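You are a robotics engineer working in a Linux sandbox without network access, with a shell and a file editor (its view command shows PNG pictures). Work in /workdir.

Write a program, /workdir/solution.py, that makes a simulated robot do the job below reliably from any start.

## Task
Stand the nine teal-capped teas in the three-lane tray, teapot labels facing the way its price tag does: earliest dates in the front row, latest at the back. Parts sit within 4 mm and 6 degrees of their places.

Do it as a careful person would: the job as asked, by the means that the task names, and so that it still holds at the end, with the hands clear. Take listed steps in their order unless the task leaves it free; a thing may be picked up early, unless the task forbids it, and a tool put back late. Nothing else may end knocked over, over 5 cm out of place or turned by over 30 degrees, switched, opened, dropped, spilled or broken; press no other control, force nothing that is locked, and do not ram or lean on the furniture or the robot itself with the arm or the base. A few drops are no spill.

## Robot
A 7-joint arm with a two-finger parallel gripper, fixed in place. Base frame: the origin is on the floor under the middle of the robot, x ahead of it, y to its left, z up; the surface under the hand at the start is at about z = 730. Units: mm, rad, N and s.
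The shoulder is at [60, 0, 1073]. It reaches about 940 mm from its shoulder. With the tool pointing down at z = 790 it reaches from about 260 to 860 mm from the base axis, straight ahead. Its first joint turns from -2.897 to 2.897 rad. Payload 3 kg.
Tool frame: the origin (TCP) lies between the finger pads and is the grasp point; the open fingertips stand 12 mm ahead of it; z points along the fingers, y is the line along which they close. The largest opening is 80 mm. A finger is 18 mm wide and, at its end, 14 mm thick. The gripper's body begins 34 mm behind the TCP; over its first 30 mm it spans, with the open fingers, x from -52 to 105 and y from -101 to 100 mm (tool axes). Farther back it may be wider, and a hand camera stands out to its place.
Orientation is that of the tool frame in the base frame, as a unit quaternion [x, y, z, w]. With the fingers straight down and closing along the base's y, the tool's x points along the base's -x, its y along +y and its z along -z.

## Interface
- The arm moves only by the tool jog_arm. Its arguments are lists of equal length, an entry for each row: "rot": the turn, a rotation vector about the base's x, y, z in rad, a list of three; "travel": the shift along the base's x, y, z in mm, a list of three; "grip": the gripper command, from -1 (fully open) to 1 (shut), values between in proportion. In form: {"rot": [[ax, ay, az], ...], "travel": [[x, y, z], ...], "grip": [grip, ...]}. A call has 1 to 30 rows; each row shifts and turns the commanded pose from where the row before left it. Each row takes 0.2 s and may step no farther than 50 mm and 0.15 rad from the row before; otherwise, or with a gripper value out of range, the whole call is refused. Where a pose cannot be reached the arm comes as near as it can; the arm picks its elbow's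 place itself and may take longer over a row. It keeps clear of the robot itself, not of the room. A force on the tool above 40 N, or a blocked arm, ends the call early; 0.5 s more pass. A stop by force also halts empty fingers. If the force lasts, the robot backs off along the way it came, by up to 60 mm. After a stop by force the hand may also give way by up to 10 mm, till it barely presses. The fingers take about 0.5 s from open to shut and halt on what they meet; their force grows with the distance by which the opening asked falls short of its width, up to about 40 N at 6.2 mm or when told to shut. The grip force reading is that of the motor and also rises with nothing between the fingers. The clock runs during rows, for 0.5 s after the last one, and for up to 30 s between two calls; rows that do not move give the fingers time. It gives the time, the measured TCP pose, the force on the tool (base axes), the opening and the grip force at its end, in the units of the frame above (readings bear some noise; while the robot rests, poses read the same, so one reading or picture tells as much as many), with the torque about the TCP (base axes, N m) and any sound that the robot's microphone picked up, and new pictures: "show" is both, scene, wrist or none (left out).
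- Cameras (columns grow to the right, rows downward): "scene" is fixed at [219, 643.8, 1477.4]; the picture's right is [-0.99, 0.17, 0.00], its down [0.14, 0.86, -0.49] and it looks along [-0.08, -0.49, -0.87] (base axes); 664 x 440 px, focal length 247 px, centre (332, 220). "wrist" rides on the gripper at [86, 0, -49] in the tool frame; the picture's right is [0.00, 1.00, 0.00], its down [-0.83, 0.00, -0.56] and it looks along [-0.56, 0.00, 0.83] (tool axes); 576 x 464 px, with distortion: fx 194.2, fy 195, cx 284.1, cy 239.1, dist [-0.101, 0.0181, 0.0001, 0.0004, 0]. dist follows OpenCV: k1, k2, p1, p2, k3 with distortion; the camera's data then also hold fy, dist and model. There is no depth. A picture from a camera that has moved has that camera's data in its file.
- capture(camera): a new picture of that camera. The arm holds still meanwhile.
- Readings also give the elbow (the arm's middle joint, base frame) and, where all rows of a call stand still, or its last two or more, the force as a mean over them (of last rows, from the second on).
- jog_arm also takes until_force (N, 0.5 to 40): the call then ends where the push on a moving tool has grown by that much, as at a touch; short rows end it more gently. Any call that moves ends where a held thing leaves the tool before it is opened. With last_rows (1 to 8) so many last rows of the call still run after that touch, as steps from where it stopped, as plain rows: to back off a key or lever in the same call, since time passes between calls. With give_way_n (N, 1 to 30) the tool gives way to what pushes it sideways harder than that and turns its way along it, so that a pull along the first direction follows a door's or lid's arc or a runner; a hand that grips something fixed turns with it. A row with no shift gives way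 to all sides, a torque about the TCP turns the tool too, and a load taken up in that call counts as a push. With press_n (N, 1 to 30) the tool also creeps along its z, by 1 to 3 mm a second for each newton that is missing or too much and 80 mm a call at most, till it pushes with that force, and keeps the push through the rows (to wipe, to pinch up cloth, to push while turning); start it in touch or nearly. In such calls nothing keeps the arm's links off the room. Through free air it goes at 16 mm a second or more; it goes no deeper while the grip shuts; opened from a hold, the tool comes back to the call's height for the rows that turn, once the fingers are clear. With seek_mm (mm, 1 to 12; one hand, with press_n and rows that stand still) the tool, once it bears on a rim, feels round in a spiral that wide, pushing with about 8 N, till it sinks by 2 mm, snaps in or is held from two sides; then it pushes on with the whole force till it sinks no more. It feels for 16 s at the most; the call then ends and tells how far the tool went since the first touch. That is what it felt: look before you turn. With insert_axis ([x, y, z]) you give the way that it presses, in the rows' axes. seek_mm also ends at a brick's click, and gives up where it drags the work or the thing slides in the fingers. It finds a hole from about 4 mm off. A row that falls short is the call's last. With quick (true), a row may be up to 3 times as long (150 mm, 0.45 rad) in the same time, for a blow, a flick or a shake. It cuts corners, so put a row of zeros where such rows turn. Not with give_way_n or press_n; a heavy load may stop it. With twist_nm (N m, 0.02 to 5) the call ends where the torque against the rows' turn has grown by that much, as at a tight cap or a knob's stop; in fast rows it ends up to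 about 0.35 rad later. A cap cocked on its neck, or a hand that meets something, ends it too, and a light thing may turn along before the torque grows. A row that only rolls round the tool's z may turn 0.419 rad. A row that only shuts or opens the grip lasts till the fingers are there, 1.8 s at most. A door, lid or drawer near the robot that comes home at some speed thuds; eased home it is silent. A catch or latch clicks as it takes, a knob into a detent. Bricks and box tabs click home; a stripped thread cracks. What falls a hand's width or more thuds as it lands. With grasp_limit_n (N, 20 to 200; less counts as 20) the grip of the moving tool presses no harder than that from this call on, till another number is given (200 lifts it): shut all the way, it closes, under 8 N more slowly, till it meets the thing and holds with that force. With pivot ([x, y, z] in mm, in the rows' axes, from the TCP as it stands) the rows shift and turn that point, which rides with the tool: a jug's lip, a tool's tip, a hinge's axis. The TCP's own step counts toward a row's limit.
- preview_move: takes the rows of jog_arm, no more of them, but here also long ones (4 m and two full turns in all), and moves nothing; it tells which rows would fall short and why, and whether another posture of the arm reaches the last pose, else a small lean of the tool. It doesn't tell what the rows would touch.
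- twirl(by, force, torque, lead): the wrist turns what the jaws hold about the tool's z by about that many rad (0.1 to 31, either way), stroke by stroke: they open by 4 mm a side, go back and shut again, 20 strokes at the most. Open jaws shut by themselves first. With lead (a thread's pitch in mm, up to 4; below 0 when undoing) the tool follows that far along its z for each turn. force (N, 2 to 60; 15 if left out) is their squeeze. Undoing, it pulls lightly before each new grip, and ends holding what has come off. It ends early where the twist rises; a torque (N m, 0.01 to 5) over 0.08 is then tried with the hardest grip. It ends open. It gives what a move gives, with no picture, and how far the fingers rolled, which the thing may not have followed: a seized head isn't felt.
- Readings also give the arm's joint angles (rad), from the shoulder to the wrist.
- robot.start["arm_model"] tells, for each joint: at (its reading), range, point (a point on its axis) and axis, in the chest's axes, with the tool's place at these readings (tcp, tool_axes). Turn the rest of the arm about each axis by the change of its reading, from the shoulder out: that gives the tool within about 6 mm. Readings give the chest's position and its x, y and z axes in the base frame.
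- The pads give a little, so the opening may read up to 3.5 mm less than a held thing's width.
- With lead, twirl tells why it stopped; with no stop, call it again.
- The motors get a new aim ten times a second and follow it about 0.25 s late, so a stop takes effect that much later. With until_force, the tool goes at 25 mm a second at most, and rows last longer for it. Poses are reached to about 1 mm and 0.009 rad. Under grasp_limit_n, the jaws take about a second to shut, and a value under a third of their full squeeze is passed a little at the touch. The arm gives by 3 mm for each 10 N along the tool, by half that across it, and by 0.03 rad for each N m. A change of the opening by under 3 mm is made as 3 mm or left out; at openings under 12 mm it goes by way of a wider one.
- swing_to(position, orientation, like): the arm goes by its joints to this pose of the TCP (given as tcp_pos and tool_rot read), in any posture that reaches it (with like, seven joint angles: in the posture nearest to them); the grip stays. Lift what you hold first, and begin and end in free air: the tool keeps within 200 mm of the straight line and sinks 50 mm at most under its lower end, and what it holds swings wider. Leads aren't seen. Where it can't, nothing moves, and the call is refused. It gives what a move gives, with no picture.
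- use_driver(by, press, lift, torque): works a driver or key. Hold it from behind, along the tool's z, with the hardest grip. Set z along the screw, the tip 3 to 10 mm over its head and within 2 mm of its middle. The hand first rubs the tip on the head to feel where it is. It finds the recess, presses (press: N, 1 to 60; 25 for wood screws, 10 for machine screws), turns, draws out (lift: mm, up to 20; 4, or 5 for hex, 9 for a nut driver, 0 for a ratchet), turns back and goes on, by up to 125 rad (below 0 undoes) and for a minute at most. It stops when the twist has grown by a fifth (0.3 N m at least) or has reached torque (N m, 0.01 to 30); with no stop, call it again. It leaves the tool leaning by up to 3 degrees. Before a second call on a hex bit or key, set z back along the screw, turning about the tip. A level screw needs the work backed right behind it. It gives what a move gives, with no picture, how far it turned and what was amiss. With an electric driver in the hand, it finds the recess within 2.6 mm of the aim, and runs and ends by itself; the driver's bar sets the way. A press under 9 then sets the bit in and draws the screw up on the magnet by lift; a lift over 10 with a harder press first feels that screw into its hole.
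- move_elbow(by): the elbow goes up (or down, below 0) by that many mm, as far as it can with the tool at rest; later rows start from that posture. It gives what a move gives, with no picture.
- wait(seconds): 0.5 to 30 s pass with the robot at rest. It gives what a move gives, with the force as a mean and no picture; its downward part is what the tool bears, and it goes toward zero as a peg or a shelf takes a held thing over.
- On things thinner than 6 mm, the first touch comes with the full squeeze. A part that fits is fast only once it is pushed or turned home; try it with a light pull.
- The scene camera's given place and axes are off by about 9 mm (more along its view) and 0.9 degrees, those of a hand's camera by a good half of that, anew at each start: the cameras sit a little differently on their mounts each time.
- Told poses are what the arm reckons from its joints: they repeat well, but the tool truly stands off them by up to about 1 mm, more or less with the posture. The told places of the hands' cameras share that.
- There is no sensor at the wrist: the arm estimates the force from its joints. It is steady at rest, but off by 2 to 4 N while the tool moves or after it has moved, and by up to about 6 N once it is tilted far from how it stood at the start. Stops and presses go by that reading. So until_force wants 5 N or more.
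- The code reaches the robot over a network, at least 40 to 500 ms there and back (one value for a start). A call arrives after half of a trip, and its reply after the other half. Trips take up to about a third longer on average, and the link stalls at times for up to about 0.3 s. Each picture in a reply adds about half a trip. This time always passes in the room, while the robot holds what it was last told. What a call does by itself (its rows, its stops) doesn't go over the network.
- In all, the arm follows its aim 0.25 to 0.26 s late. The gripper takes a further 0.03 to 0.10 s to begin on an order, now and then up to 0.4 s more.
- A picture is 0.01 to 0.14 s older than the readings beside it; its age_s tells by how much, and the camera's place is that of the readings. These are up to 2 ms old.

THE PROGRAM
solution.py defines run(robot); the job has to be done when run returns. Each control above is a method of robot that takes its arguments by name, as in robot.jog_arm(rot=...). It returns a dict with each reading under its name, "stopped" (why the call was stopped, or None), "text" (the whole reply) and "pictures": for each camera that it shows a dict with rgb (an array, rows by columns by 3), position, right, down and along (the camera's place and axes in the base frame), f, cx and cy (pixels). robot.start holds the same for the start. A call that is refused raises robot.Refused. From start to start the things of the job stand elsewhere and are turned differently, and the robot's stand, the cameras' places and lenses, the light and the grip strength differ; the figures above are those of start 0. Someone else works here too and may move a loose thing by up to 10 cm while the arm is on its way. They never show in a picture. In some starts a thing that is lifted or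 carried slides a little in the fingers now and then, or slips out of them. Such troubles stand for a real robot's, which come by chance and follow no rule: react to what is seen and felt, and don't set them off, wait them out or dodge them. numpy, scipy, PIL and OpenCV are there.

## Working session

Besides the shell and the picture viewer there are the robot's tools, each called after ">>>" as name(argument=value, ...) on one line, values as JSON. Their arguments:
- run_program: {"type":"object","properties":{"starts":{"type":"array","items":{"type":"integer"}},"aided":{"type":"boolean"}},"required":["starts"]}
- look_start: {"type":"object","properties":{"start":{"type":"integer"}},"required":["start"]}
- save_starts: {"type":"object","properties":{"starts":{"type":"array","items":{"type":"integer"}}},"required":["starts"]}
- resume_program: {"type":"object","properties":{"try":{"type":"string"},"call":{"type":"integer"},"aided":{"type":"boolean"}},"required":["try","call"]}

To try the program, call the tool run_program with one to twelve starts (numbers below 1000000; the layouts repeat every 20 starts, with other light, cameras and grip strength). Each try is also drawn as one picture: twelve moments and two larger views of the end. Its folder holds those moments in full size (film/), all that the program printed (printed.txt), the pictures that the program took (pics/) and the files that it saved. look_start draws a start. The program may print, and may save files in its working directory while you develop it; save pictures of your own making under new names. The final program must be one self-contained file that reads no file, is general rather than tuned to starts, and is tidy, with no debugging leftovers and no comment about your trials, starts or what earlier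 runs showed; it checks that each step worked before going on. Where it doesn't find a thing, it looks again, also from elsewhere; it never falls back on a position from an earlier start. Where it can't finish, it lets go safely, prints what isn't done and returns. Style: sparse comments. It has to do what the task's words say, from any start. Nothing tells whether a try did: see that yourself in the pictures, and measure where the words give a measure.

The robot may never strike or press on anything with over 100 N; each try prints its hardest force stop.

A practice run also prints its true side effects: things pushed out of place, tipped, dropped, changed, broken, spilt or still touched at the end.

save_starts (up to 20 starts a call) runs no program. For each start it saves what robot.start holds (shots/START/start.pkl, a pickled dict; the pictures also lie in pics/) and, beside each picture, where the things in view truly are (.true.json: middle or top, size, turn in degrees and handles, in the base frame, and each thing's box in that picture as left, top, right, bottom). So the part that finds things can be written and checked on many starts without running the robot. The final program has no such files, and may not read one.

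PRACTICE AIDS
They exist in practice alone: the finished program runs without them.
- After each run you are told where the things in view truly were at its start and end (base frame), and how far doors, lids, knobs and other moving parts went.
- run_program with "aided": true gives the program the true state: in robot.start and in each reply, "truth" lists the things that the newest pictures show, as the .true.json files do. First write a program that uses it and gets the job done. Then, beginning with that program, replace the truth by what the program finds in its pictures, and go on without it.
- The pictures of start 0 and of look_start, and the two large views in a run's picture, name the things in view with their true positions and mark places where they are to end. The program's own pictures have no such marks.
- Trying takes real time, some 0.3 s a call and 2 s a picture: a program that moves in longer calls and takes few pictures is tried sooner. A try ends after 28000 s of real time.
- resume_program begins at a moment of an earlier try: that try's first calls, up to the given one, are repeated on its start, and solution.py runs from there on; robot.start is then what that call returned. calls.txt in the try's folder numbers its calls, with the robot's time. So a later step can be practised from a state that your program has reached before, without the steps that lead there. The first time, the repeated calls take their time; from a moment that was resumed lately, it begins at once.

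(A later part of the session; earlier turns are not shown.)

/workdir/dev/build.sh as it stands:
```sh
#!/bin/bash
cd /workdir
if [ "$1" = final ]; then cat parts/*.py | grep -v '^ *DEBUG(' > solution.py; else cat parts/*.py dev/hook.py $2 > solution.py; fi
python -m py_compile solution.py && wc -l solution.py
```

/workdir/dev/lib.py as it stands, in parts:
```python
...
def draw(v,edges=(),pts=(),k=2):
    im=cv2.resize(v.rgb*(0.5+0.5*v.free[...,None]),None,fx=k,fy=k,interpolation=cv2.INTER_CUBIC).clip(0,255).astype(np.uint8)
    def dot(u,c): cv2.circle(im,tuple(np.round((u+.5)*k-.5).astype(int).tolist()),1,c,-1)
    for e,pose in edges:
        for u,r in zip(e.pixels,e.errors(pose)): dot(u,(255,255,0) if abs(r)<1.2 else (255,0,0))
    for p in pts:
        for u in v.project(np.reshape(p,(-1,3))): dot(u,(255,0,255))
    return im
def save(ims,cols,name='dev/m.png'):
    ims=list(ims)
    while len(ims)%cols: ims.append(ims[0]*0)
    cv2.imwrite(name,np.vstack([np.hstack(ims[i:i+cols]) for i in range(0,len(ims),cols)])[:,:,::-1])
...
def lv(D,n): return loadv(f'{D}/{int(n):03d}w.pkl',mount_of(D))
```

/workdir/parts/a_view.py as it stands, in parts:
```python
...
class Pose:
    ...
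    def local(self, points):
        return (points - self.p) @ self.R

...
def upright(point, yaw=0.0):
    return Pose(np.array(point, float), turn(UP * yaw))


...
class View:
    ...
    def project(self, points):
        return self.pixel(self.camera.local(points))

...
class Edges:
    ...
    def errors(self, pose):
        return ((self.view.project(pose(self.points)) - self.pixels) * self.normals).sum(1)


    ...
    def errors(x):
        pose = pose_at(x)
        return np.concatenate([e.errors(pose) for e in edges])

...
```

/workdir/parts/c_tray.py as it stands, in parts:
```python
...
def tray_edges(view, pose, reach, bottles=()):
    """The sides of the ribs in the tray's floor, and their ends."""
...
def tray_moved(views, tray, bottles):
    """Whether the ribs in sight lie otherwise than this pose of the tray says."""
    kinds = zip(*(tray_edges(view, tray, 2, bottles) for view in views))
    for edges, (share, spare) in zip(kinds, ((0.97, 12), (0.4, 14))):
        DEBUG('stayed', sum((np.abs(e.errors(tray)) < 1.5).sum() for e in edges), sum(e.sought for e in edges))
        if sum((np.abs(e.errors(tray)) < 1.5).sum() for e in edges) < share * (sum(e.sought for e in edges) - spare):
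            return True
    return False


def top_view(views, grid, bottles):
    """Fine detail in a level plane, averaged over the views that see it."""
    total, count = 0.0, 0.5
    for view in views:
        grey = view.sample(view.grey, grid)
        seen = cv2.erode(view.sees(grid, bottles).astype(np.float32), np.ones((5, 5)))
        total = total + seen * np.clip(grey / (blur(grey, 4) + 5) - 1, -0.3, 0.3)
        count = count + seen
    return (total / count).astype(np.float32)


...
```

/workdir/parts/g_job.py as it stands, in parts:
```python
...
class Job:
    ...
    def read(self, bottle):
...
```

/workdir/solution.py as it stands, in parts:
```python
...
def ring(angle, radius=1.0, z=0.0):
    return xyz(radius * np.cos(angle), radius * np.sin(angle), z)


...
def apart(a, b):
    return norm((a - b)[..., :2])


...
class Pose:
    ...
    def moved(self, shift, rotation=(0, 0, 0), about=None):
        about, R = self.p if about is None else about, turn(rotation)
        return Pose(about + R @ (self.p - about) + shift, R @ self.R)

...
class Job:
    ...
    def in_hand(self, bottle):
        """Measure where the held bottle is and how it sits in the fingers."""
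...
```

```bash
cd /workdir && cp dev/final_v1.py solution.py; python dev/ev.py 'runs/018*'; for D in runs/018* runs/014_start6[0124]; do echo $D; grep -B8 "TROUBLE the tray" <(grep "stayed\|TROUBLE\|PIC" $D/log.txt) | grep "stayed\|PIC" | cut -c1-22 | tr '\n' ' '; echo; done; cat runs/01[358]*/log.txt | grep stayed | awk '{if ($4-$3>7) printf "%s/%s ", $3,$4}'
```

```text
runs/018_start463 n=9 rows=BFMMBFBFM maxpos=2.1 maxyaw=1.0 tilt=0 pics 146 touch 18 high 0 cpu 65 ['12 MAR 27', '16 MAY 27', '20 AUG 27']
    after pic ['41'] TROUBLE stopped in row 11: the held thing left the tool; the commanded pose is now the measured one
    after pic ['111'] TROUBLE stopped in row 7: the held thing left the tool; the commanded pose is now the measured one
runs/018_start9857 n=9 rows=BFMMBFBFM maxpos=1.8 maxyaw=1.0 tilt=0 pics 111 touch 13 high 0 cpu 47 ['12 MAR 27', '16 MAY 27', '20 AUG 27']
    after pic ['48'] TROUBLE the tray is not where it was
runs/018_start463

runs/018_start9857
138 PIC 43 wrist [] cp 142 PIC 44 wrist [('te 144 PIC 45 wrist [('te   # stayed 132 132   # stayed 5 27 146 PIC 46 wrist [] cp 148 PIC 47 wrist [] cp 151 PIC 48 wrist [] cp 
runs/014_start60
  # stayed 109 196 48 PIC 13 wrist [('red 52 PIC 14 wrist [('tea 54 PIC 15 wrist [('tea   # stayed 39 139 56 PIC 16 wrist [] cpu 58 PIC 17 wrist [] cpu 61 PIC 18 wrist [] cpu 
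runs/014_start61
  # stayed 99 191 48 PIC 13 wrist [] cpu 52 PIC 14 wrist [('tea 54 PIC 15 wrist [('tea   # stayed 42 140 56 PIC 16 wrist [] cpu 58 PIC 17 wrist [] cpu 61 PIC 18 wrist [] cpu 
runs/014_start62
40 PIC 13 wrist [('red 44 PIC 14 wrist [('tea 46 PIC 15 wrist [('tea   # stayed 139 139   # stayed 4 27 48 PIC 16 wrist [] cpu 50 PIC 17 wrist [] cpu 53 PIC 18 wrist [] cpu 
runs/014_start64
  # stayed 95 159 48 PIC 13 wrist [('red 52 PIC 14 wrist [('tea 54 PIC 15 wrist [('tea   # stayed 107 143 56 PIC 16 wrist [] cpu 58 PIC 17 wrist [] cpu 61 PIC 18 wrist [] cpu 
124/180 2/10 97/172 9/28 1/10 142/190 10/27 10/18 208/299 9/27 1/10 118/183 14/26 125/179 12/27 1/16 6/17 89/184 4/18 156/181 94/158 4/15 21/29 113/188 11/27 70/180 7/27 3/13 6/15 2/11 94/195 118/168 8/26 2/12 124/190 11/27 2/12 75/170 16/26 5/16 123/170 16/26 1023/1036 94/189 888/898 164/210 72/191 5/27 1/12 3/13 3/11 
```

```bash
cd /workdir && cat > dev/t17.py <<'E'
exec(open('dev/lib.py').read())
def DEBUG(*a): pass
def tray_of(D):
    m=re.findall(r'> <\[(.*?)\] (\S+)>',open(D+'/log.txt').read())[0]
    return upright(np.array(m[0].split(),float),np.radians(float(m[1])))
if __name__=='__main__':
    D='runs/018_start9857';v=lv(D,45);T=tray_of(D)
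    E=tray_edges(v,T,2,v.B);print(T.local(v.camera.p),E[1].points[:,1],E[1].errors(T).round(1))
    im=draw(v,[(E[1],T)],k=4);c=v.project(T([0,0,0]))*4
    save([cv2.getRectSubPix(im,(900,760),(float(c[0]),float(c[1])))],1)
E
python dev/t17.py
```

```text
[-50.5442 -67.8398 236.4111] [-91.5 -91.5 -91.5 -91.5 -91.5 -91.5] [-1.8 -0.6 -1.2  0.4 -0.9 -0.5]
```

View /workdir/dev/m.png

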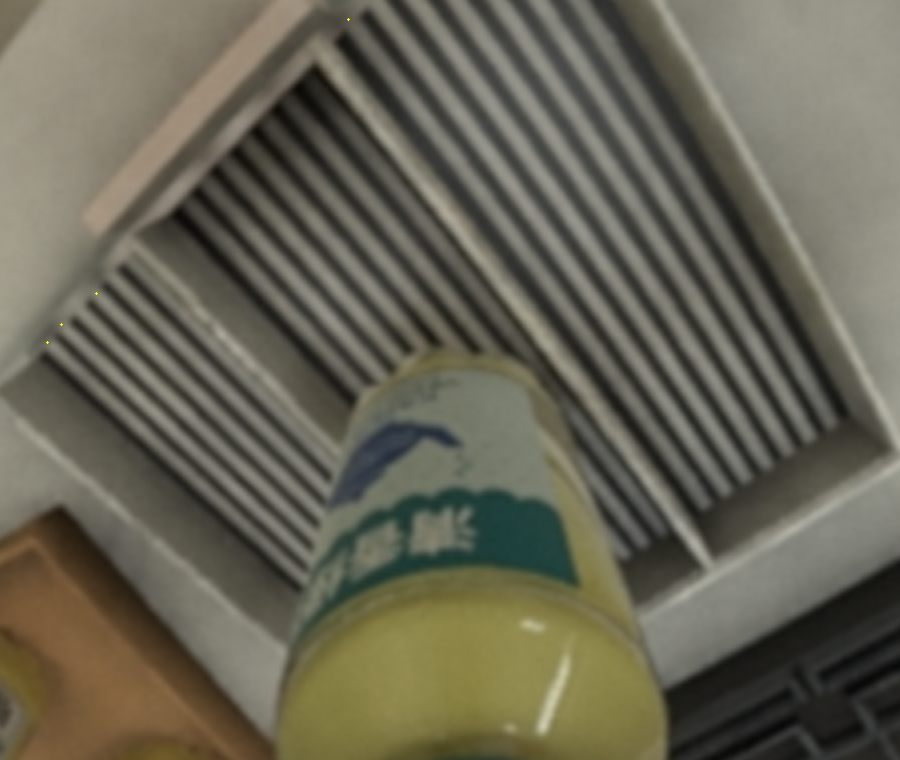

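```bash
cd /workdir && python - <<'E'
s=open('parts/c_tray.py').read()
a=s.index("    kinds = zip(");b=s.index("def top_view")
s=s[:a]+'''    sides = [tray_edges(view, tray, 2, bottles)[0] for view in views]
    agreeing = sum((np.abs(edges.errors(tray)) < 1.5).sum() for edges in sides)
    DEBUG('stayed', agreeing, sum(edges.sought for edges in sides))
    return agreeing < 0.97 * (sum(edges.sought for edges in sides) - 12)


'''+s[b:]
open('parts/c_tray.py','w').write(s)
E
cat > dev/t18.py <<'E'
__name__='x';exec(open('dev/t17.py').read())
rng=np.random.default_rng(0);F=[];H=[]
for D in sorted(glob.glob('runs/01[358]*')):
    T=tray_of(D)
    for n in re.findall(r'PIC (\d+) wrist.*\n  # in_hand.*\n  # stayed',open(D+'/log.txt').read()):
        v=lv(D,n);F.append(tray_moved([v],T,v.B));k=sum(apart(b.p,T.p)<110 for b in v.B)
        H+=[(k,tray_moved([v],T.moved(ring(rng.uniform(0,6.3),rng.uniform(10,100))),v.B)) for _ in range(6)]
H=np.array(H);print('false',sum(F),len(F),'hit by count',[round(H[H[:,0]==k,1].mean(),2) for k in range(1,10)])
E
python dev/t18.py; dev/build.sh final; grep -c DEBUG solution.py; cp solution.py dev/final_v2.py
```

```text
false 0 156 hit by count [np.float64(0.99), np.float64(0.99), np.float64(0.98), np.float64(0.91), np.float64(0.88), np.float64(0.64), np.float64(0.58), np.float64(0.45), np.float64(0.39)]
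1506 solution.py
0
```

>>> run_program(starts=[20010,31241,42483,53725,64967,75212,86454,97696,108938,119179])

```text
start 20010: the program ran to its end; ended at 655 s after 381 calls; force stops 0; side effects: none; picture: runs/019_start20010/film.png
truly, at the start (base frame, mm): teal-capped tea bottle middle [164.0, 607.0, 807.0], turned 144.0 degrees; teal-capped tea bottle middle [215.0, 531.0, 807.0], turned 19.0 degrees; teal-capped tea bottle middle [266.0, 456.0, 807.0], turned 104.0 degrees; teal-capped tea bottle middle [117.0, 519.0, 807.0], turned -176.0 degrees; teal-capped tea bottle middle [168.0, 444.0, 807.0], turned 129.0 degrees; teal-capped tea bottle middle [576.0, 201.0, 807.0], turned 166.0 degrees; teal-capped tea bottle middle [695.0, 88.0, 807.0], turned -19.0 degrees; teal-capped tea bottle middle [611.0, 46.0, 807.0], turned 126.0 degrees; teal-capped tea bottle middle [539.0, 115.0, 807.0], turned 66.0 degrees; teal bottle cap middle [266.0, 456.0, 875.0], turned 104.0 degrees; teal bottle cap middle [168.0, 444.0, 875.0], turned 129.0 degrees; teal bottle cap middle [215.0, 531.0, 875.0], turned 19.0 degrees; three-lane tray middle [399.0, 300.0, 753.0], turned -45.0 degrees; teal bottle cap middle [117.0, 519.0, 875.0], turned -176.0 degrees; red lane tag middle [359.0, 567.0, 757.0], turned -45.0 degrees; teal bottle cap middle [164.0, 607.0, 875.0], turned 144.0 degrees
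truly, at the end (base frame, mm): teal-capped tea bottle middle [399.0, 392.0, 812.0], turned -45.0 degrees; teal-capped tea bottle middle [314.0, 306.0, 812.0], turned -46.0 degrees; teal-capped tea bottle middle [403.0, 303.0, 812.0], turned -46.0 degrees; teal-capped tea bottle middle [355.0, 348.0, 812.0], turned -44.0 degrees; teal-capped tea bottle middle [444.0, 345.0, 812.0], turned -44.0 degrees; teal-capped tea bottle middle [360.0, 261.0, 812.0], turned -46.0 degrees; teal-capped tea bottle middle [490.0, 300.0, 812.0], turned -45.0 degrees; teal-capped tea bottle middle [407.0, 214.0, 812.0], turned -46.0 degrees; teal-capped tea bottle middle [448.0, 257.0, 812.0], turned -44.0 degrees; teal bottle cap middle [403.0, 303.0, 881.0], turned -46.0 degrees; teal bottle cap middle [444.0, 345.0, 881.0], turned -44.0 degrees; teal bottle cap middle [360.0, 261.0, 881.0], turned -46.0 degrees; teal bottle cap middle [448.0, 257.0, 881.0], turned -44.0 degrees; teal bottle cap middle [355.0, 348.0, 881.0], turned -44.0 degrees; teal bottle cap middle [490.0, 300.0, 881.0], turned -45.0 degrees; teal bottle cap middle [314.0, 306.0, 881.0], turned -46.0 degrees
All nine teas stand in the tray, earliest dates in front.

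start 31241: the program ran to its end; ended at 614 s after 361 calls; force stops 0; side effects: none; picture: runs/019_start31241/film.png
truly, at the start (base frame, mm): teal-capped tea bottle middle [150.0, 639.0, 807.0], turned 155.0 degrees; teal-capped tea bottle middle [214.0, 574.0, 807.0], turned 30.0 degrees; teal-capped tea bottle middle [278.0, 510.0, 807.0], turned 115.0 degrees; teal-capped tea bottle middle [119.0, 545.0, 807.0], turned -165.0 degrees; teal-capped tea bottle middle [183.0, 480.0, 807.0], turned 140.0 degrees; teal-capped tea bottle middle [577.0, 268.0, 807.0], turned 173.0 degrees; teal-capped tea bottle middle [709.0, 171.0, 807.0], turned -12.0 degrees; teal-capped tea bottle middle [631.0, 119.0, 807.0], turned 133.0 degrees; teal-capped tea bottle middle [550.0, 179.0, 807.0], turned 73.0 degrees; teal bottle cap middle [577.0, 268.0, 875.0], turned 173.0 degrees; teal bottle cap middle [550.0, 179.0, 875.0], turned 73.0 degrees; three-lane tray middle [399.0, 371.0, 753.0], turned -45.0 degrees; teal bottle cap middle [278.0, 510.0, 875.0], turned 115.0 degrees; teal bottle cap middle [631.0, 119.0, 875.0], turned 133.0 degrees; teal bottle cap middle [183.0, 480.0, 875.0], turned 140.0 degrees; front stop middle [675.0, 329.0, 756.0], turned -45.0 degrees
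truly, at the end (base frame, mm): teal-capped tea bottle middle [398.0, 463.0, 812.0], turned -46.0 degrees; teal-capped tea bottle middle [314.0, 378.0, 812.0], turned -46.0 degrees; teal-capped tea bottle middle [401.0, 374.0, 812.0], turned -45.0 degrees; teal-capped tea bottle middle [355.0, 420.0, 812.0], turned -45.0 degrees; teal-capped tea bottle middle [444.0, 416.0, 812.0], turned -45.0 degrees; teal-capped tea bottle middle [360.0, 331.0, 812.0], turned -46.0 degrees; teal-capped tea bottle middle [490.0, 369.0, 812.0], turned -44.0 degrees; teal-capped tea bottle middle [406.0, 285.0, 812.0], turned -46.0 degrees; teal-capped tea bottle middle [448.0, 328.0, 812.0], turned -44.0 degrees; teal bottle cap middle [401.0, 374.0, 881.0], turned -45.0 degrees; teal bottle cap middle [444.0, 416.0, 881.0], turned -45.0 degrees; teal bottle cap middle [360.0, 331.0, 881.0], turned -46.0 degrees; teal bottle cap middle [448.0, 328.0, 881.0], turned -44.0 degrees; teal bottle cap middle [355.0, 420.0, 881.0], turned -45.0 degrees; teal bottle cap middle [314.0, 378.0, 881.0], turned -46.0 degrees; teal bottle cap middle [490.0, 369.0, 881.0], turned -44.0 degrees
All nine teas stand in the tray, earliest dates in front.

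start 42483: the program ran to its end; ended at 729 s after 458 calls; force stops 0; side effects: none; picture: runs/019_start42483/film.png
truly, at the start (base frame, mm): teal-capped tea bottle middle [254.0, 747.0, 807.0], turned 150.0 degrees; teal-capped tea bottle middle [313.0, 677.0, 807.0], turned 25.0 degrees; teal-capped tea bottle middle [372.0, 608.0, 807.0], turned 110.0 degrees; teal-capped tea bottle middle [216.0, 655.0, 807.0], turned -170.0 degrees; teal-capped tea bottle middle [275.0, 586.0, 807.0], turned 135.0 degrees; teal-capped tea bottle middle [640.0, 291.0, 807.0], turned 169.0 degrees; teal-capped tea bottle middle [763.0, 182.0, 807.0], turned -16.0 degrees; teal-capped tea bottle middle [680.0, 137.0, 807.0], turned 129.0 degrees; teal-capped tea bottle middle [605.0, 204.0, 807.0], turned 69.0 degrees; teal bottle cap middle [605.0, 204.0, 875.0], turned 69.0 degrees; teal bottle cap middle [680.0, 137.0, 875.0], turned 129.0 degrees; teal bottle cap middle [640.0, 291.0, 875.0], turned 169.0 degrees; teal bottle cap middle [763.0, 182.0, 875.0], turned -16.0 degrees; shallow tea case middle [672.0, 204.0, 743.0], turned -41.0 degrees
truly, at the end (base frame, mm): teal-capped tea bottle middle [467.0, 532.0, 812.0], turned -45.0 degrees; teal-capped tea bottle middle [384.0, 446.0, 812.0], turned -45.0 degrees; teal-capped tea bottle middle [472.0, 443.0, 812.0], turned -45.0 degrees; teal-capped tea bottle middle [426.0, 490.0, 812.0], turned -46.0 degrees; teal-capped tea bottle middle [515.0, 486.0, 812.0], turned -45.0 degrees; teal-capped tea bottle middle [429.0, 401.0, 812.0], turned -45.0 degrees; teal-capped tea bottle middle [560.0, 439.0, 812.0], turned -44.0 degrees; teal-capped tea bottle middle [477.0, 355.0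, 812.0], turned -45.0 degrees; teal-capped tea bottle middle [518.0, 397.0, 812.0], turned -45.0 degrees; teal bottle cap middle [472.0, 443.0, 881.0], turned -45.0 degrees; teal bottle cap middle [429.0, 401.0, 881.0], turned -45.0 degrees; teal bottle cap middle [515.0, 486.0, 881.0], turned -45.0 degrees; teal bottle cap middle [426.0, 490.0, 881.0], turned -46.0 degrees; teal bottle cap middle [518.0, 397.0, 881.0], turned -45.0 degrees; teal bottle cap middle [384.0, 446.0, 881.0], turned -45.0 degrees; teal bottle cap middle [467.0, 532.0, 881.0], turned -45.0 degrees
All nine teas stand in the tray, earliest dates in front.

start 53725: the program ran to its end; ended at 605 s after 359 calls; force stops 0; side effects: none; picture: runs/019_start53725/film.png
truly, at the start (base frame, mm): teal-capped tea bottle middle [195.0, 615.0, 807.0], turned 159.0 degrees; teal-capped tea bottle middle [264.0, 556.0, 807.0], turned 34.0 degrees; teal-capped tea bottle middle [333.0, 496.0, 807.0], turned 119.0 degrees; teal-capped tea bottle middle [172.0, 519.0, 807.0], turned -161.0 degrees; teal-capped tea bottle middle [241.0, 459.0, 807.0], turned 144.0 degrees; teal-capped tea bottle middle [630.0, 155.0, 807.0], turned 168.0 degrees; teal-capped tea bottle middle [752.0, 46.0, 807.0], turned -17.0 degrees; teal-capped tea bottle middle [670.0, 2.0, 807.0], turned 128.0 degrees; teal-capped tea bottle middle [595.0, 69.0, 807.0], turned 68.0 degrees; teal bottle cap middle [333.0, 496.0, 875.0], turned 119.0 degrees; teal bottle cap middle [241.0, 459.0, 875.0], turned 144.0 degrees; teal bottle cap middle [264.0, 556.0, 875.0], turned 34.0 degrees; teal bottle cap middle [172.0, 519.0, 875.0], turned -161.0 degrees; teal bottle cap middle [195.0, 615.0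, 875.0], turned 159.0 degrees; red lane tag middle [430.0, 567.0, 757.0], turned -45.0 degrees; three-lane tray middle [470.0, 300.0, 753.0], turned -45.0 degrees
truly, at the end (base frame, mm): teal-capped tea bottle middle [469.0, 392.0, 812.0], turned -45.0 degrees; teal-capped tea bottle middle [383.0, 307.0, 812.0], turned -46.0 degrees; teal-capped tea bottle middle [472.0, 302.0, 812.0], turned -45.0 degrees; teal-capped tea bottle middle [425.0, 349.0, 812.0], turned -44.0 degrees; teal-capped tea bottle middle [516.0, 345.0, 812.0], turned -46.0 degrees; teal-capped tea bottle middle [431.0, 260.0, 812.0], turned -46.0 degrees; teal-capped tea bottle middle [561.0, 298.0, 812.0], turned -45.0 degrees; teal-capped tea bottle middle [476.0, 214.0, 812.0], turned -45.0 degrees; teal-capped tea bottle middle [518.0, 257.0, 812.0], turned -45.0 degrees; teal bottle cap middle [472.0, 302.0, 881.0], turned -45.0 degrees; teal bottle cap middle [431.0, 260.0, 881.0], turned -46.0 degrees; teal bottle cap middle [516.0, 345.0, 881.0], turned -46.0 degrees; teal bottle cap middle [518.0, 257.0, 881.0], turned -45.0 degrees; teal bottle cap middle [425.0, 349.0, 881.0], turned -44.0 degrees; teal bottle cap middle [469.0, 392.0, 881.0], turned -45.0 degrees; teal bottle cap middle [561.0, 298.0, 881.0], turned -45.0 degrees
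All nine teas stand in the tray, earliest dates in front.

start 64967: the program ran to its end; ended at 860 s after 417 calls; force stops 0; side effects: none; picture: runs/019_start64967/film.png
truly, at the start (base frame, mm): teal-capped tea bottle middle [253.0, 739.0, 807.0], turned 144.0 degrees; teal-capped tea bottle middle [303.0, 663.0, 807.0], turned 19.0 degrees; teal-capped tea bottle middle [354.0, 588.0, 807.0], turned 104.0 degrees; teal-capped tea bottle middle [205.0, 652.0, 807.0], turned -176.0 degrees; teal-capped tea bottle middle [256.0, 577.0, 807.0], turned 129.0 degrees; teal-capped tea bottle middle [696.0, 332.0, 807.0], turned 168.0 degrees; teal-capped tea bottle middle [818.0, 224.0, 807.0], turned -17.0 degrees; teal-capped tea bottle middle [736.0, 179.0, 807.0], turned 128.0 degrees; teal-capped tea bottle middle [661.0, 245.0, 807.0], turned 68.0 degrees; teal bottle cap middle [256.0, 577.0, 875.0], turned 129.0 degrees; teal bottle cap middle [354.0, 588.0, 875.0], turned 104.0 degrees; teal bottle cap middle [303.0, 663.0, 875.0], turned 19.0 degrees; teal bottle cap middle [205.0, 652.0, 875.0], turned -176.0 degrees; three-lane tray middle [470.0, 442.0, 753.0], turned -45.0 degrees; teal bottle cap middle [253.0, 739.0, 875.0], turned 144.0 degrees; shallow tea case middle [267.0, 639.0, 743.0], turned -56.0 degrees
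truly, at the end (base frame, mm): teal-capped tea bottle middle [469.0, 532.0, 812.0], turned -46.0 degrees; teal-capped tea bottle middle [384.0, 448.0, 812.0], turned -46.0 degrees; teal-capped tea bottle middle [472.0, 445.0, 812.0], turned -46.0 degrees; teal-capped tea bottle middle [427.0, 490.0, 812.0], turned -44.0 degrees; teal-capped tea bottle middle [515.0, 486.0, 812.0], turned -44.0 degrees; teal-capped tea bottle middle [430.0, 402.0, 812.0], turned -46.0 degrees; teal-capped tea bottle middle [562.0, 442.0, 812.0], turned -45.0 degrees; teal-capped tea bottle middle [476.0, 356.0, 812.0], turned -46.0 degrees; teal-capped tea bottle middle [518.0, 399.0, 812.0], turned -45.0 degrees; teal bottle cap middle [472.0, 445.0, 881.0], turned -46.0 degrees; teal bottle cap middle [515.0, 486.0, 881.0], turned -44.0 degrees; teal bottle cap middle [430.0, 402.0, 881.0], turned -46.0 degrees; teal bottle cap middle [427.0, 490.0, 881.0], turned -44.0 degrees; teal bottle cap middle [518.0, 399.0, 881.0], turned -45.0 degrees; teal bottle cap middle [469.0, 532.0, 881.0], turned -46.0 degrees; teal bottle cap middle [384.0, 448.0, 881.0], turned -46.0 degrees
Looking again: stopped in row 5: the held thing left the tool; the commanded pose is now the measured one
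All nine teas stand in the tray, earliest dates in front.

start 75212: the program ran to its end; ended at 633 s after 371 calls; force stops 0; side effects: none; picture: runs/019_start75212/film.png
truly, at the start (base frame, mm): teal-capped tea bottle middle [294.0, 710.0, 807.0], turned 148.0 degrees; teal-capped tea bottle middle [350.0, 638.0, 807.0], turned 23.0 degrees; teal-capped tea bottle middle [406.0, 567.0, 807.0], turned 108.0 degrees; teal-capped tea bottle middle [253.0, 620.0, 807.0], turned -172.0 degrees; teal-capped tea bottle middle [309.0, 548.0, 807.0], turned 133.0 degrees; teal-capped tea bottle middle [744.0, 262.0, 807.0], turned 156.0 degrees; teal-capped tea bottle middle [841.0, 130.0, 807.0], turned -29.0 degrees; teal-capped tea bottle middle [751.0, 103.0, 807.0], turned 116.0 degrees; teal-capped tea bottle middle [692.0, 184.0, 807.0], turned 56.0 degrees; teal bottle cap middle [406.0, 567.0, 875.0], turned 108.0 degrees; teal bottle cap middle [309.0, 548.0, 875.0], turned 133.0 degrees; teal bottle cap middle [350.0, 638.0, 875.0], turned 23.0 degrees; three-lane tray middle [541.0, 371.0, 753.0], turned -45.0 degrees; teal bottle cap middle [253.0, 620.0, 875.0], turned -172.0 degrees; shallow tea case middle [316.0, 611.0, 743.0], turned -52.0 degrees; teal bottle cap middle [294.0, 710.0, 875.0], turned 148.0 degrees
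truly, at the end (base frame, mm): teal-capped tea bottle middle [540.0, 462.0, 812.0], turned -45.0 degrees; teal-capped tea bottle middle [454.0, 378.0, 812.0], turned -46.0 degrees; teal-capped tea bottle middle [542.0, 372.0, 812.0], turned -44.0 degrees; teal-capped tea bottle middle [497.0, 420.0, 812.0], turned -45.0 degrees; teal-capped tea bottle middle [586.0, 415.0, 812.0], turned -44.0 degrees; teal-capped tea bottle middle [501.0, 331.0, 812.0], turned -45.0 degrees; teal-capped tea bottle middle [631.0, 369.0, 812.0], turned -46.0 degrees; teal-capped tea bottle middle [547.0, 284.0, 812.0], turned -45.0 degrees; teal-capped tea bottle middle [588.0, 327.0, 812.0], turned -44.0 degrees; teal bottle cap middle [542.0, 372.0, 881.0], turned -44.0 degrees; teal bottle cap middle [501.0, 331.0, 881.0], turned -45.0 degrees; teal bottle cap middle [586.0, 415.0, 881.0], turned -44.0 degrees; teal bottle cap middle [588.0, 327.0, 881.0], turned -44.0 degrees; teal bottle cap middle [497.0, 420.0, 881.0], turned -45.0 degrees; teal bottle cap middle [631.0, 369.0, 881.0], turned -46.0 degrees; teal bottle cap middle [454.0, 378.0, 881.0], turned -46.0 degrees
All nine teas stand in the tray, earliest dates in front.

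start 86454: the program ran to its end; ended at 641 s after 352 calls; force stops 0; side effects: none; picture: runs/019_start86454/film.png
truly, at the start (base frame, mm): teal-capped tea bottle middle [323.0, 646.0, 807.0], turned 146.0 degrees; teal-capped tea bottle middle [377.0, 573.0, 807.0], turned 21.0 degrees; teal-capped tea bottle middle [431.0, 499.0, 807.0], turned 106.0 degrees; teal-capped tea bottle middle [279.0, 557.0, 807.0], turned -174.0 degrees; teal-capped tea bottle middle [333.0, 484.0, 807.0], turned 131.0 degrees; teal-capped tea bottle middle [698.0, 240.0, 807.0], turned 168.0 degrees; teal-capped tea bottle middle [819.0, 130.0, 807.0], turned -17.0 degrees; teal-capped tea bottle middle [736.0, 86.0, 807.0], turned 128.0 degrees; teal-capped tea bottle middle [662.0, 154.0, 807.0], turned 68.0 degrees; teal bottle cap middle [662.0, 154.0, 875.0], turned 68.0 degrees; teal bottle cap middle [736.0, 86.0, 875.0], turned 128.0 degrees; teal bottle cap middle [698.0, 240.0, 875.0], turned 168.0 degrees; teal bottle cap middle [819.0, 130.0, 875.0], turned -17.0 degrees; shallow tea case middle [729.0, 152.0, 743.0], turned -42.0 degrees
truly, at the end (base frame, mm): teal-capped tea bottle middle [539.0, 463.0, 812.0], turned -45.0 degrees; teal-capped tea bottle middle [454.0, 376.0, 812.0], turned -45.0 degrees; teal-capped tea bottle middle [543.0, 372.0, 812.0], turned -45.0 degrees; teal-capped tea bottle middle [497.0, 419.0, 812.0], turned -45.0 degrees; teal-capped tea bottle middle [586.0, 416.0, 812.0], turned -45.0 degrees; teal-capped tea bottle middle [501.0, 331.0, 812.0], turned -46.0 degrees; teal-capped tea bottle middle [632.0, 370.0, 812.0], turned -45.0 degrees; teal-capped tea bottle middle [547.0, 284.0,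 812.0], turned -45.0 degrees; teal-capped tea bottle middle [589.0, 328.0, 812.0], turned -45.0 degrees; teal bottle cap middle [543.0, 372.0, 881.0], turned -45.0 degrees; teal bottle cap middle [501.0, 331.0, 881.0], turned -46.0 degrees; teal bottle cap middle [586.0, 416.0, 881.0], turned -45.0 degrees; teal bottle cap middle [589.0, 328.0, 881.0], turned -45.0 degrees; teal bottle cap middle [497.0, 419.0, 881.0], turned -45.0 degrees; teal bottle cap middle [454.0, 376.0, 881.0], turned -45.0 degrees; teal bottle cap middle [632.0, 370.0, 881.0], turned -45.0 degrees
All nine teas stand in the tray, earliest dates in front.

start 97696: the program ran to its end; ended at 599 s after 349 calls; force stops 0; side effects: none; picture: runs/019_start97696/film.png
truly, at the start (base frame, mm): teal-capped tea bottle middle [188.0, 658.0, 807.0], turned 156.0 degrees; teal-capped tea bottle middle [254.0, 595.0, 807.0], turned 31.0 degrees; teal-capped tea bottle middle [319.0, 531.0, 807.0], turned 116.0 degrees; teal-capped tea bottle middle [160.0, 563.0, 807.0], turned -164.0 degrees; teal-capped tea bottle middle [225.0, 500.0, 807.0], turned 141.0 degrees; teal-capped tea bottle middle [632.0, 200.0, 807.0], turned 156.0 degrees; teal-capped tea bottle middle [729.0, 68.0, 807.0], turned -29.0 degrees; teal-capped tea bottle middle [639.0, 42.0, 807.0], turned 116.0 degrees; teal-capped tea bottle middle [580.0, 123.0, 807.0], turned 56.0 degrees; teal bottle cap middle [319.0, 531.0, 875.0], turned 116.0 degrees; teal bottle cap middle [225.0, 500.0, 875.0], turned 141.0 degrees; teal bottle cap middle [254.0, 595.0, 875.0], turned 31.0 degrees; teal bottle cap middle [160.0, 563.0, 875.0], turned -164.0 degrees; three-lane tray middle [435.0, 336.0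, 753.0], turned -45.0 degrees; teal bottle cap middle [188.0, 658.0, 875.0], turned 156.0 degrees; red lane tag middle [395.0, 602.0, 757.0], turned -45.0 degrees
truly, at the end (base frame, mm): teal-capped tea bottle middle [433.0, 427.0, 812.0], turned -45.0 degrees; teal-capped tea bottle middle [348.0, 342.0, 812.0], turned -45.0 degrees; teal-capped tea bottle middle [437.0, 339.0, 812.0], turned -45.0 degrees; teal-capped tea bottle middle [390.0, 385.0, 812.0], turned -45.0 degrees; teal-capped tea bottle middle [479.0, 381.0, 812.0], turned -45.0 degrees; teal-capped tea bottle middle [396.0, 295.0, 812.0], turned -46.0 degrees; teal-capped tea bottle middle [525.0, 336.0, 812.0], turned -45.0 degrees; teal-capped tea bottle middle [441.0, 250.0, 812.0], turned -46.0 degrees; teal-capped tea bottle middle [482.0, 293.0, 812.0], turned -44.0 degrees; teal bottle cap middle [437.0, 339.0, 881.0], turned -45.0 degrees; teal bottle cap middle [479.0, 381.0, 881.0], turned -45.0 degrees; teal bottle cap middle [396.0, 295.0, 881.0], turned -46.0 degrees; teal bottle cap middle [482.0, 293.0, 881.0], turned -44.0 degrees; teal bottle cap middle [390.0, 385.0, 881.0], turned -45.0 degrees; teal bottle cap middle [433.0, 427.0, 881.0], turned -45.0 degrees; teal bottle cap middle [348.0, 342.0, 881.0], turned -45.0 degrees
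All nine teas stand in the tray, earliest dates in front.

start 108938: the program ran to its end; ended at 619 s after 353 calls; force stops 0; side effects: none; picture: runs/019_start108938/film.png
truly, at the start (base frame, mm): teal-capped tea bottle middle [558.0, 294.0, 807.0], turned 97.0 degrees; teal-capped tea bottle middle [537.0, 206.0, 807.0], turned -28.0 degrees; teal-capped tea bottle middle [516.0, 117.0, 807.0], turned 57.0 degrees; teal-capped tea bottle middle [462.0, 270.0, 807.0], turned 137.0 degrees; teal-capped tea bottle middle [441.0, 182.0, 807.0], turned 82.0 degrees; teal-capped tea bottle middle [578.0, -294.0, 807.0], turned 113.0 degrees; teal-capped tea bottle middle [558.0, -456.0, 807.0], turned -72.0 degrees; teal-capped tea bottle middle [475.0, -414.0, 807.0], turned 73.0 degrees; teal-capped tea bottle middle [487.0, -314.0, 807.0], turned 13.0 degrees; teal bottle cap middle [487.0, -314.0, 875.0], turned 13.0 degrees; teal bottle cap middle [578.0, -294.0, 875.0], turned 113.0 degrees; teal bottle cap middle [475.0, -414.0, 875.0], turned 73.0 degrees; three-lane tray middle [495.0, -70.0, 753.0], turned -90.0 degrees; teal bottle cap middle [516.0, 117.0, 875.0], turned 57.0 degrees; teal bottle cap middle [441.0, 182.0, 875.0], turned 82.0 degrees; teal bottle cap middle [558.0, -456.0, 875.0], turned -72.0 degrees
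truly, at the end (base frame, mm): teal-capped tea bottle middle [558.0, -5.0, 812.0], turned -90.0 degrees; teal-capped tea bottle middle [439.0, -5.0, 812.0], turned -91.0 degrees; teal-capped tea bottle middle [498.0, -70.0, 812.0], turned -90.0 degrees; teal-capped tea bottle middle [498.0, -5.0, 812.0], turned -91.0 degrees; teal-capped tea bottle middle [558.0, -69.0, 812.0], turned -89.0 degrees; teal-capped tea bottle middle [438.0, -71.0, 812.0], turned -91.0 degrees; teal-capped tea bottle middle [559.0, -136.0, 812.0], turned -91.0 degrees; teal-capped tea bottle middle [438.0, -135.0, 812.0], turned -91.0 degrees; teal-capped tea bottle middle [498.0, -135.0, 812.0], turned -90.0 degrees; teal bottle cap middle [498.0, -70.0, 881.0], turned -90.0 degrees; teal bottle cap middle [558.0, -69.0, 881.0], turned -89.0 degrees; teal bottle cap middle [438.0, -71.0, 881.0], turned -91.0 degrees; teal bottle cap middle [498.0, -5.0, 881.0], turned -91.0 degrees; teal bottle cap middle [498.0, -135.0, 881.0], turned -90.0 degrees; teal bottle cap middle [558.0, -5.0, 881.0], turned -90.0 degrees; teal bottle cap middle [439.0, -5.0, 881.0], turned -91.0 degrees
All nine teas stand in the tray, earliest dates in front.

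start 119179: the program ran to its end; ended at 636 s after 359 calls; force stops 0; side effects: none; picture: runs/019_start119179/film.png
truly, at the start (base frame, mm): teal-capped tea bottle middle [163.0, 673.0, 807.0], turned 156.0 degrees; teal-capped tea bottle middle [229.0, 611.0, 807.0], turned 31.0 degrees; teal-capped tea bottle middle [295.0, 548.0, 807.0], turned 116.0 degrees; teal-capped tea bottle middle [135.0, 578.0, 807.0], turned -164.0 degrees; teal-capped tea bottle middle [201.0, 515.0, 807.0], turned 141.0 degrees; teal-capped tea bottle middle [647.0, 247.0, 807.0], turned 165.0 degrees; teal-capped tea bottle middle [762.0, 131.0, 807.0], turned -20.0 degrees; teal-capped tea bottle middle [677.0, 91.0, 807.0], turned 125.0 degrees; teal-capped tea bottle middle [606.0, 162.0, 807.0], turned 65.0 degrees; teal bottle cap middle [606.0, 162.0, 875.0], turned 65.0 degrees; teal bottle cap middle [677.0, 91.0, 875.0], turned 125.0 degrees; teal bottle cap middle [647.0, 247.0, 875.0], turned 165.0 degrees; teal bottle cap middle [762.0, 131.0, 875.0], turned -20.0 degrees; shallow tea case middle [673.0, 158.0, 743.0], turned -45.0 degrees; three-lane tray middle [399.0, 371.0, 753.0], turned -45.0 degrees; front stop middle [675.0, 329.0, 756.0], turned -45.0 degrees
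truly, at the end (base frame, mm): teal-capped tea bottle middle [398.0, 462.0, 812.0], turned -46.0 degrees; teal-capped tea bottle middle [313.0, 376.0, 812.0], turned -45.0 degrees; teal-capped tea bottle middle [402.0, 373.0, 812.0], turned -45.0 degrees; teal-capped tea bottle middle [355.0, 418.0, 812.0], turned -45.0 degrees; teal-capped tea bottle middle [444.0, 416.0, 812.0], turned -44.0 degrees; teal-capped tea bottle middle [359.0, 331.0, 812.0], turned -46.0 degrees; teal-capped tea bottle middle [489.0, 369.0, 812.0], turned -45.0 degrees; teal-capped tea bottle middle [406.0, 284.0, 812.0], turned -45.0 degrees; teal-capped tea bottle middle [447.0, 327.0, 812.0], turned -45.0 degrees; teal bottle cap middle [402.0, 373.0, 881.0], turned -45.0 degrees; teal bottle cap middle [359.0, 331.0, 881.0], turned -46.0 degrees; teal bottle cap middle [444.0, 416.0, 881.0], turned -44.0 degrees; teal bottle cap middle [355.0, 418.0, 881.0], turned -45.0 degrees; teal bottle cap middle [447.0, 327.0, 881.0], turned -45.0 degrees; teal bottle cap middle [313.0, 376.0, 881.0], turned -45.0 degrees; teal bottle cap middle [489.0, 369.0, 881.0], turned -45.0 degrees
All nine teas stand in the tray, earliest dates in front.
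```

```bash
cd /workdir && cmp solution.py dev/final_v2.py && echo same && wc -l solution.py && python -c "import ast;ast.parse(open('solution.py').read());print('parses')" && grep -nE "DEBUG|open\(|truth|imwrite|pickle" solution.py | head; ls -d */ ; ls tries 2>/dev/null | tail -12
```

```text
same
1506 solution.py
parses
__pycache__/
dev/
parts/
pics/
runs/
shots/
start0/
```

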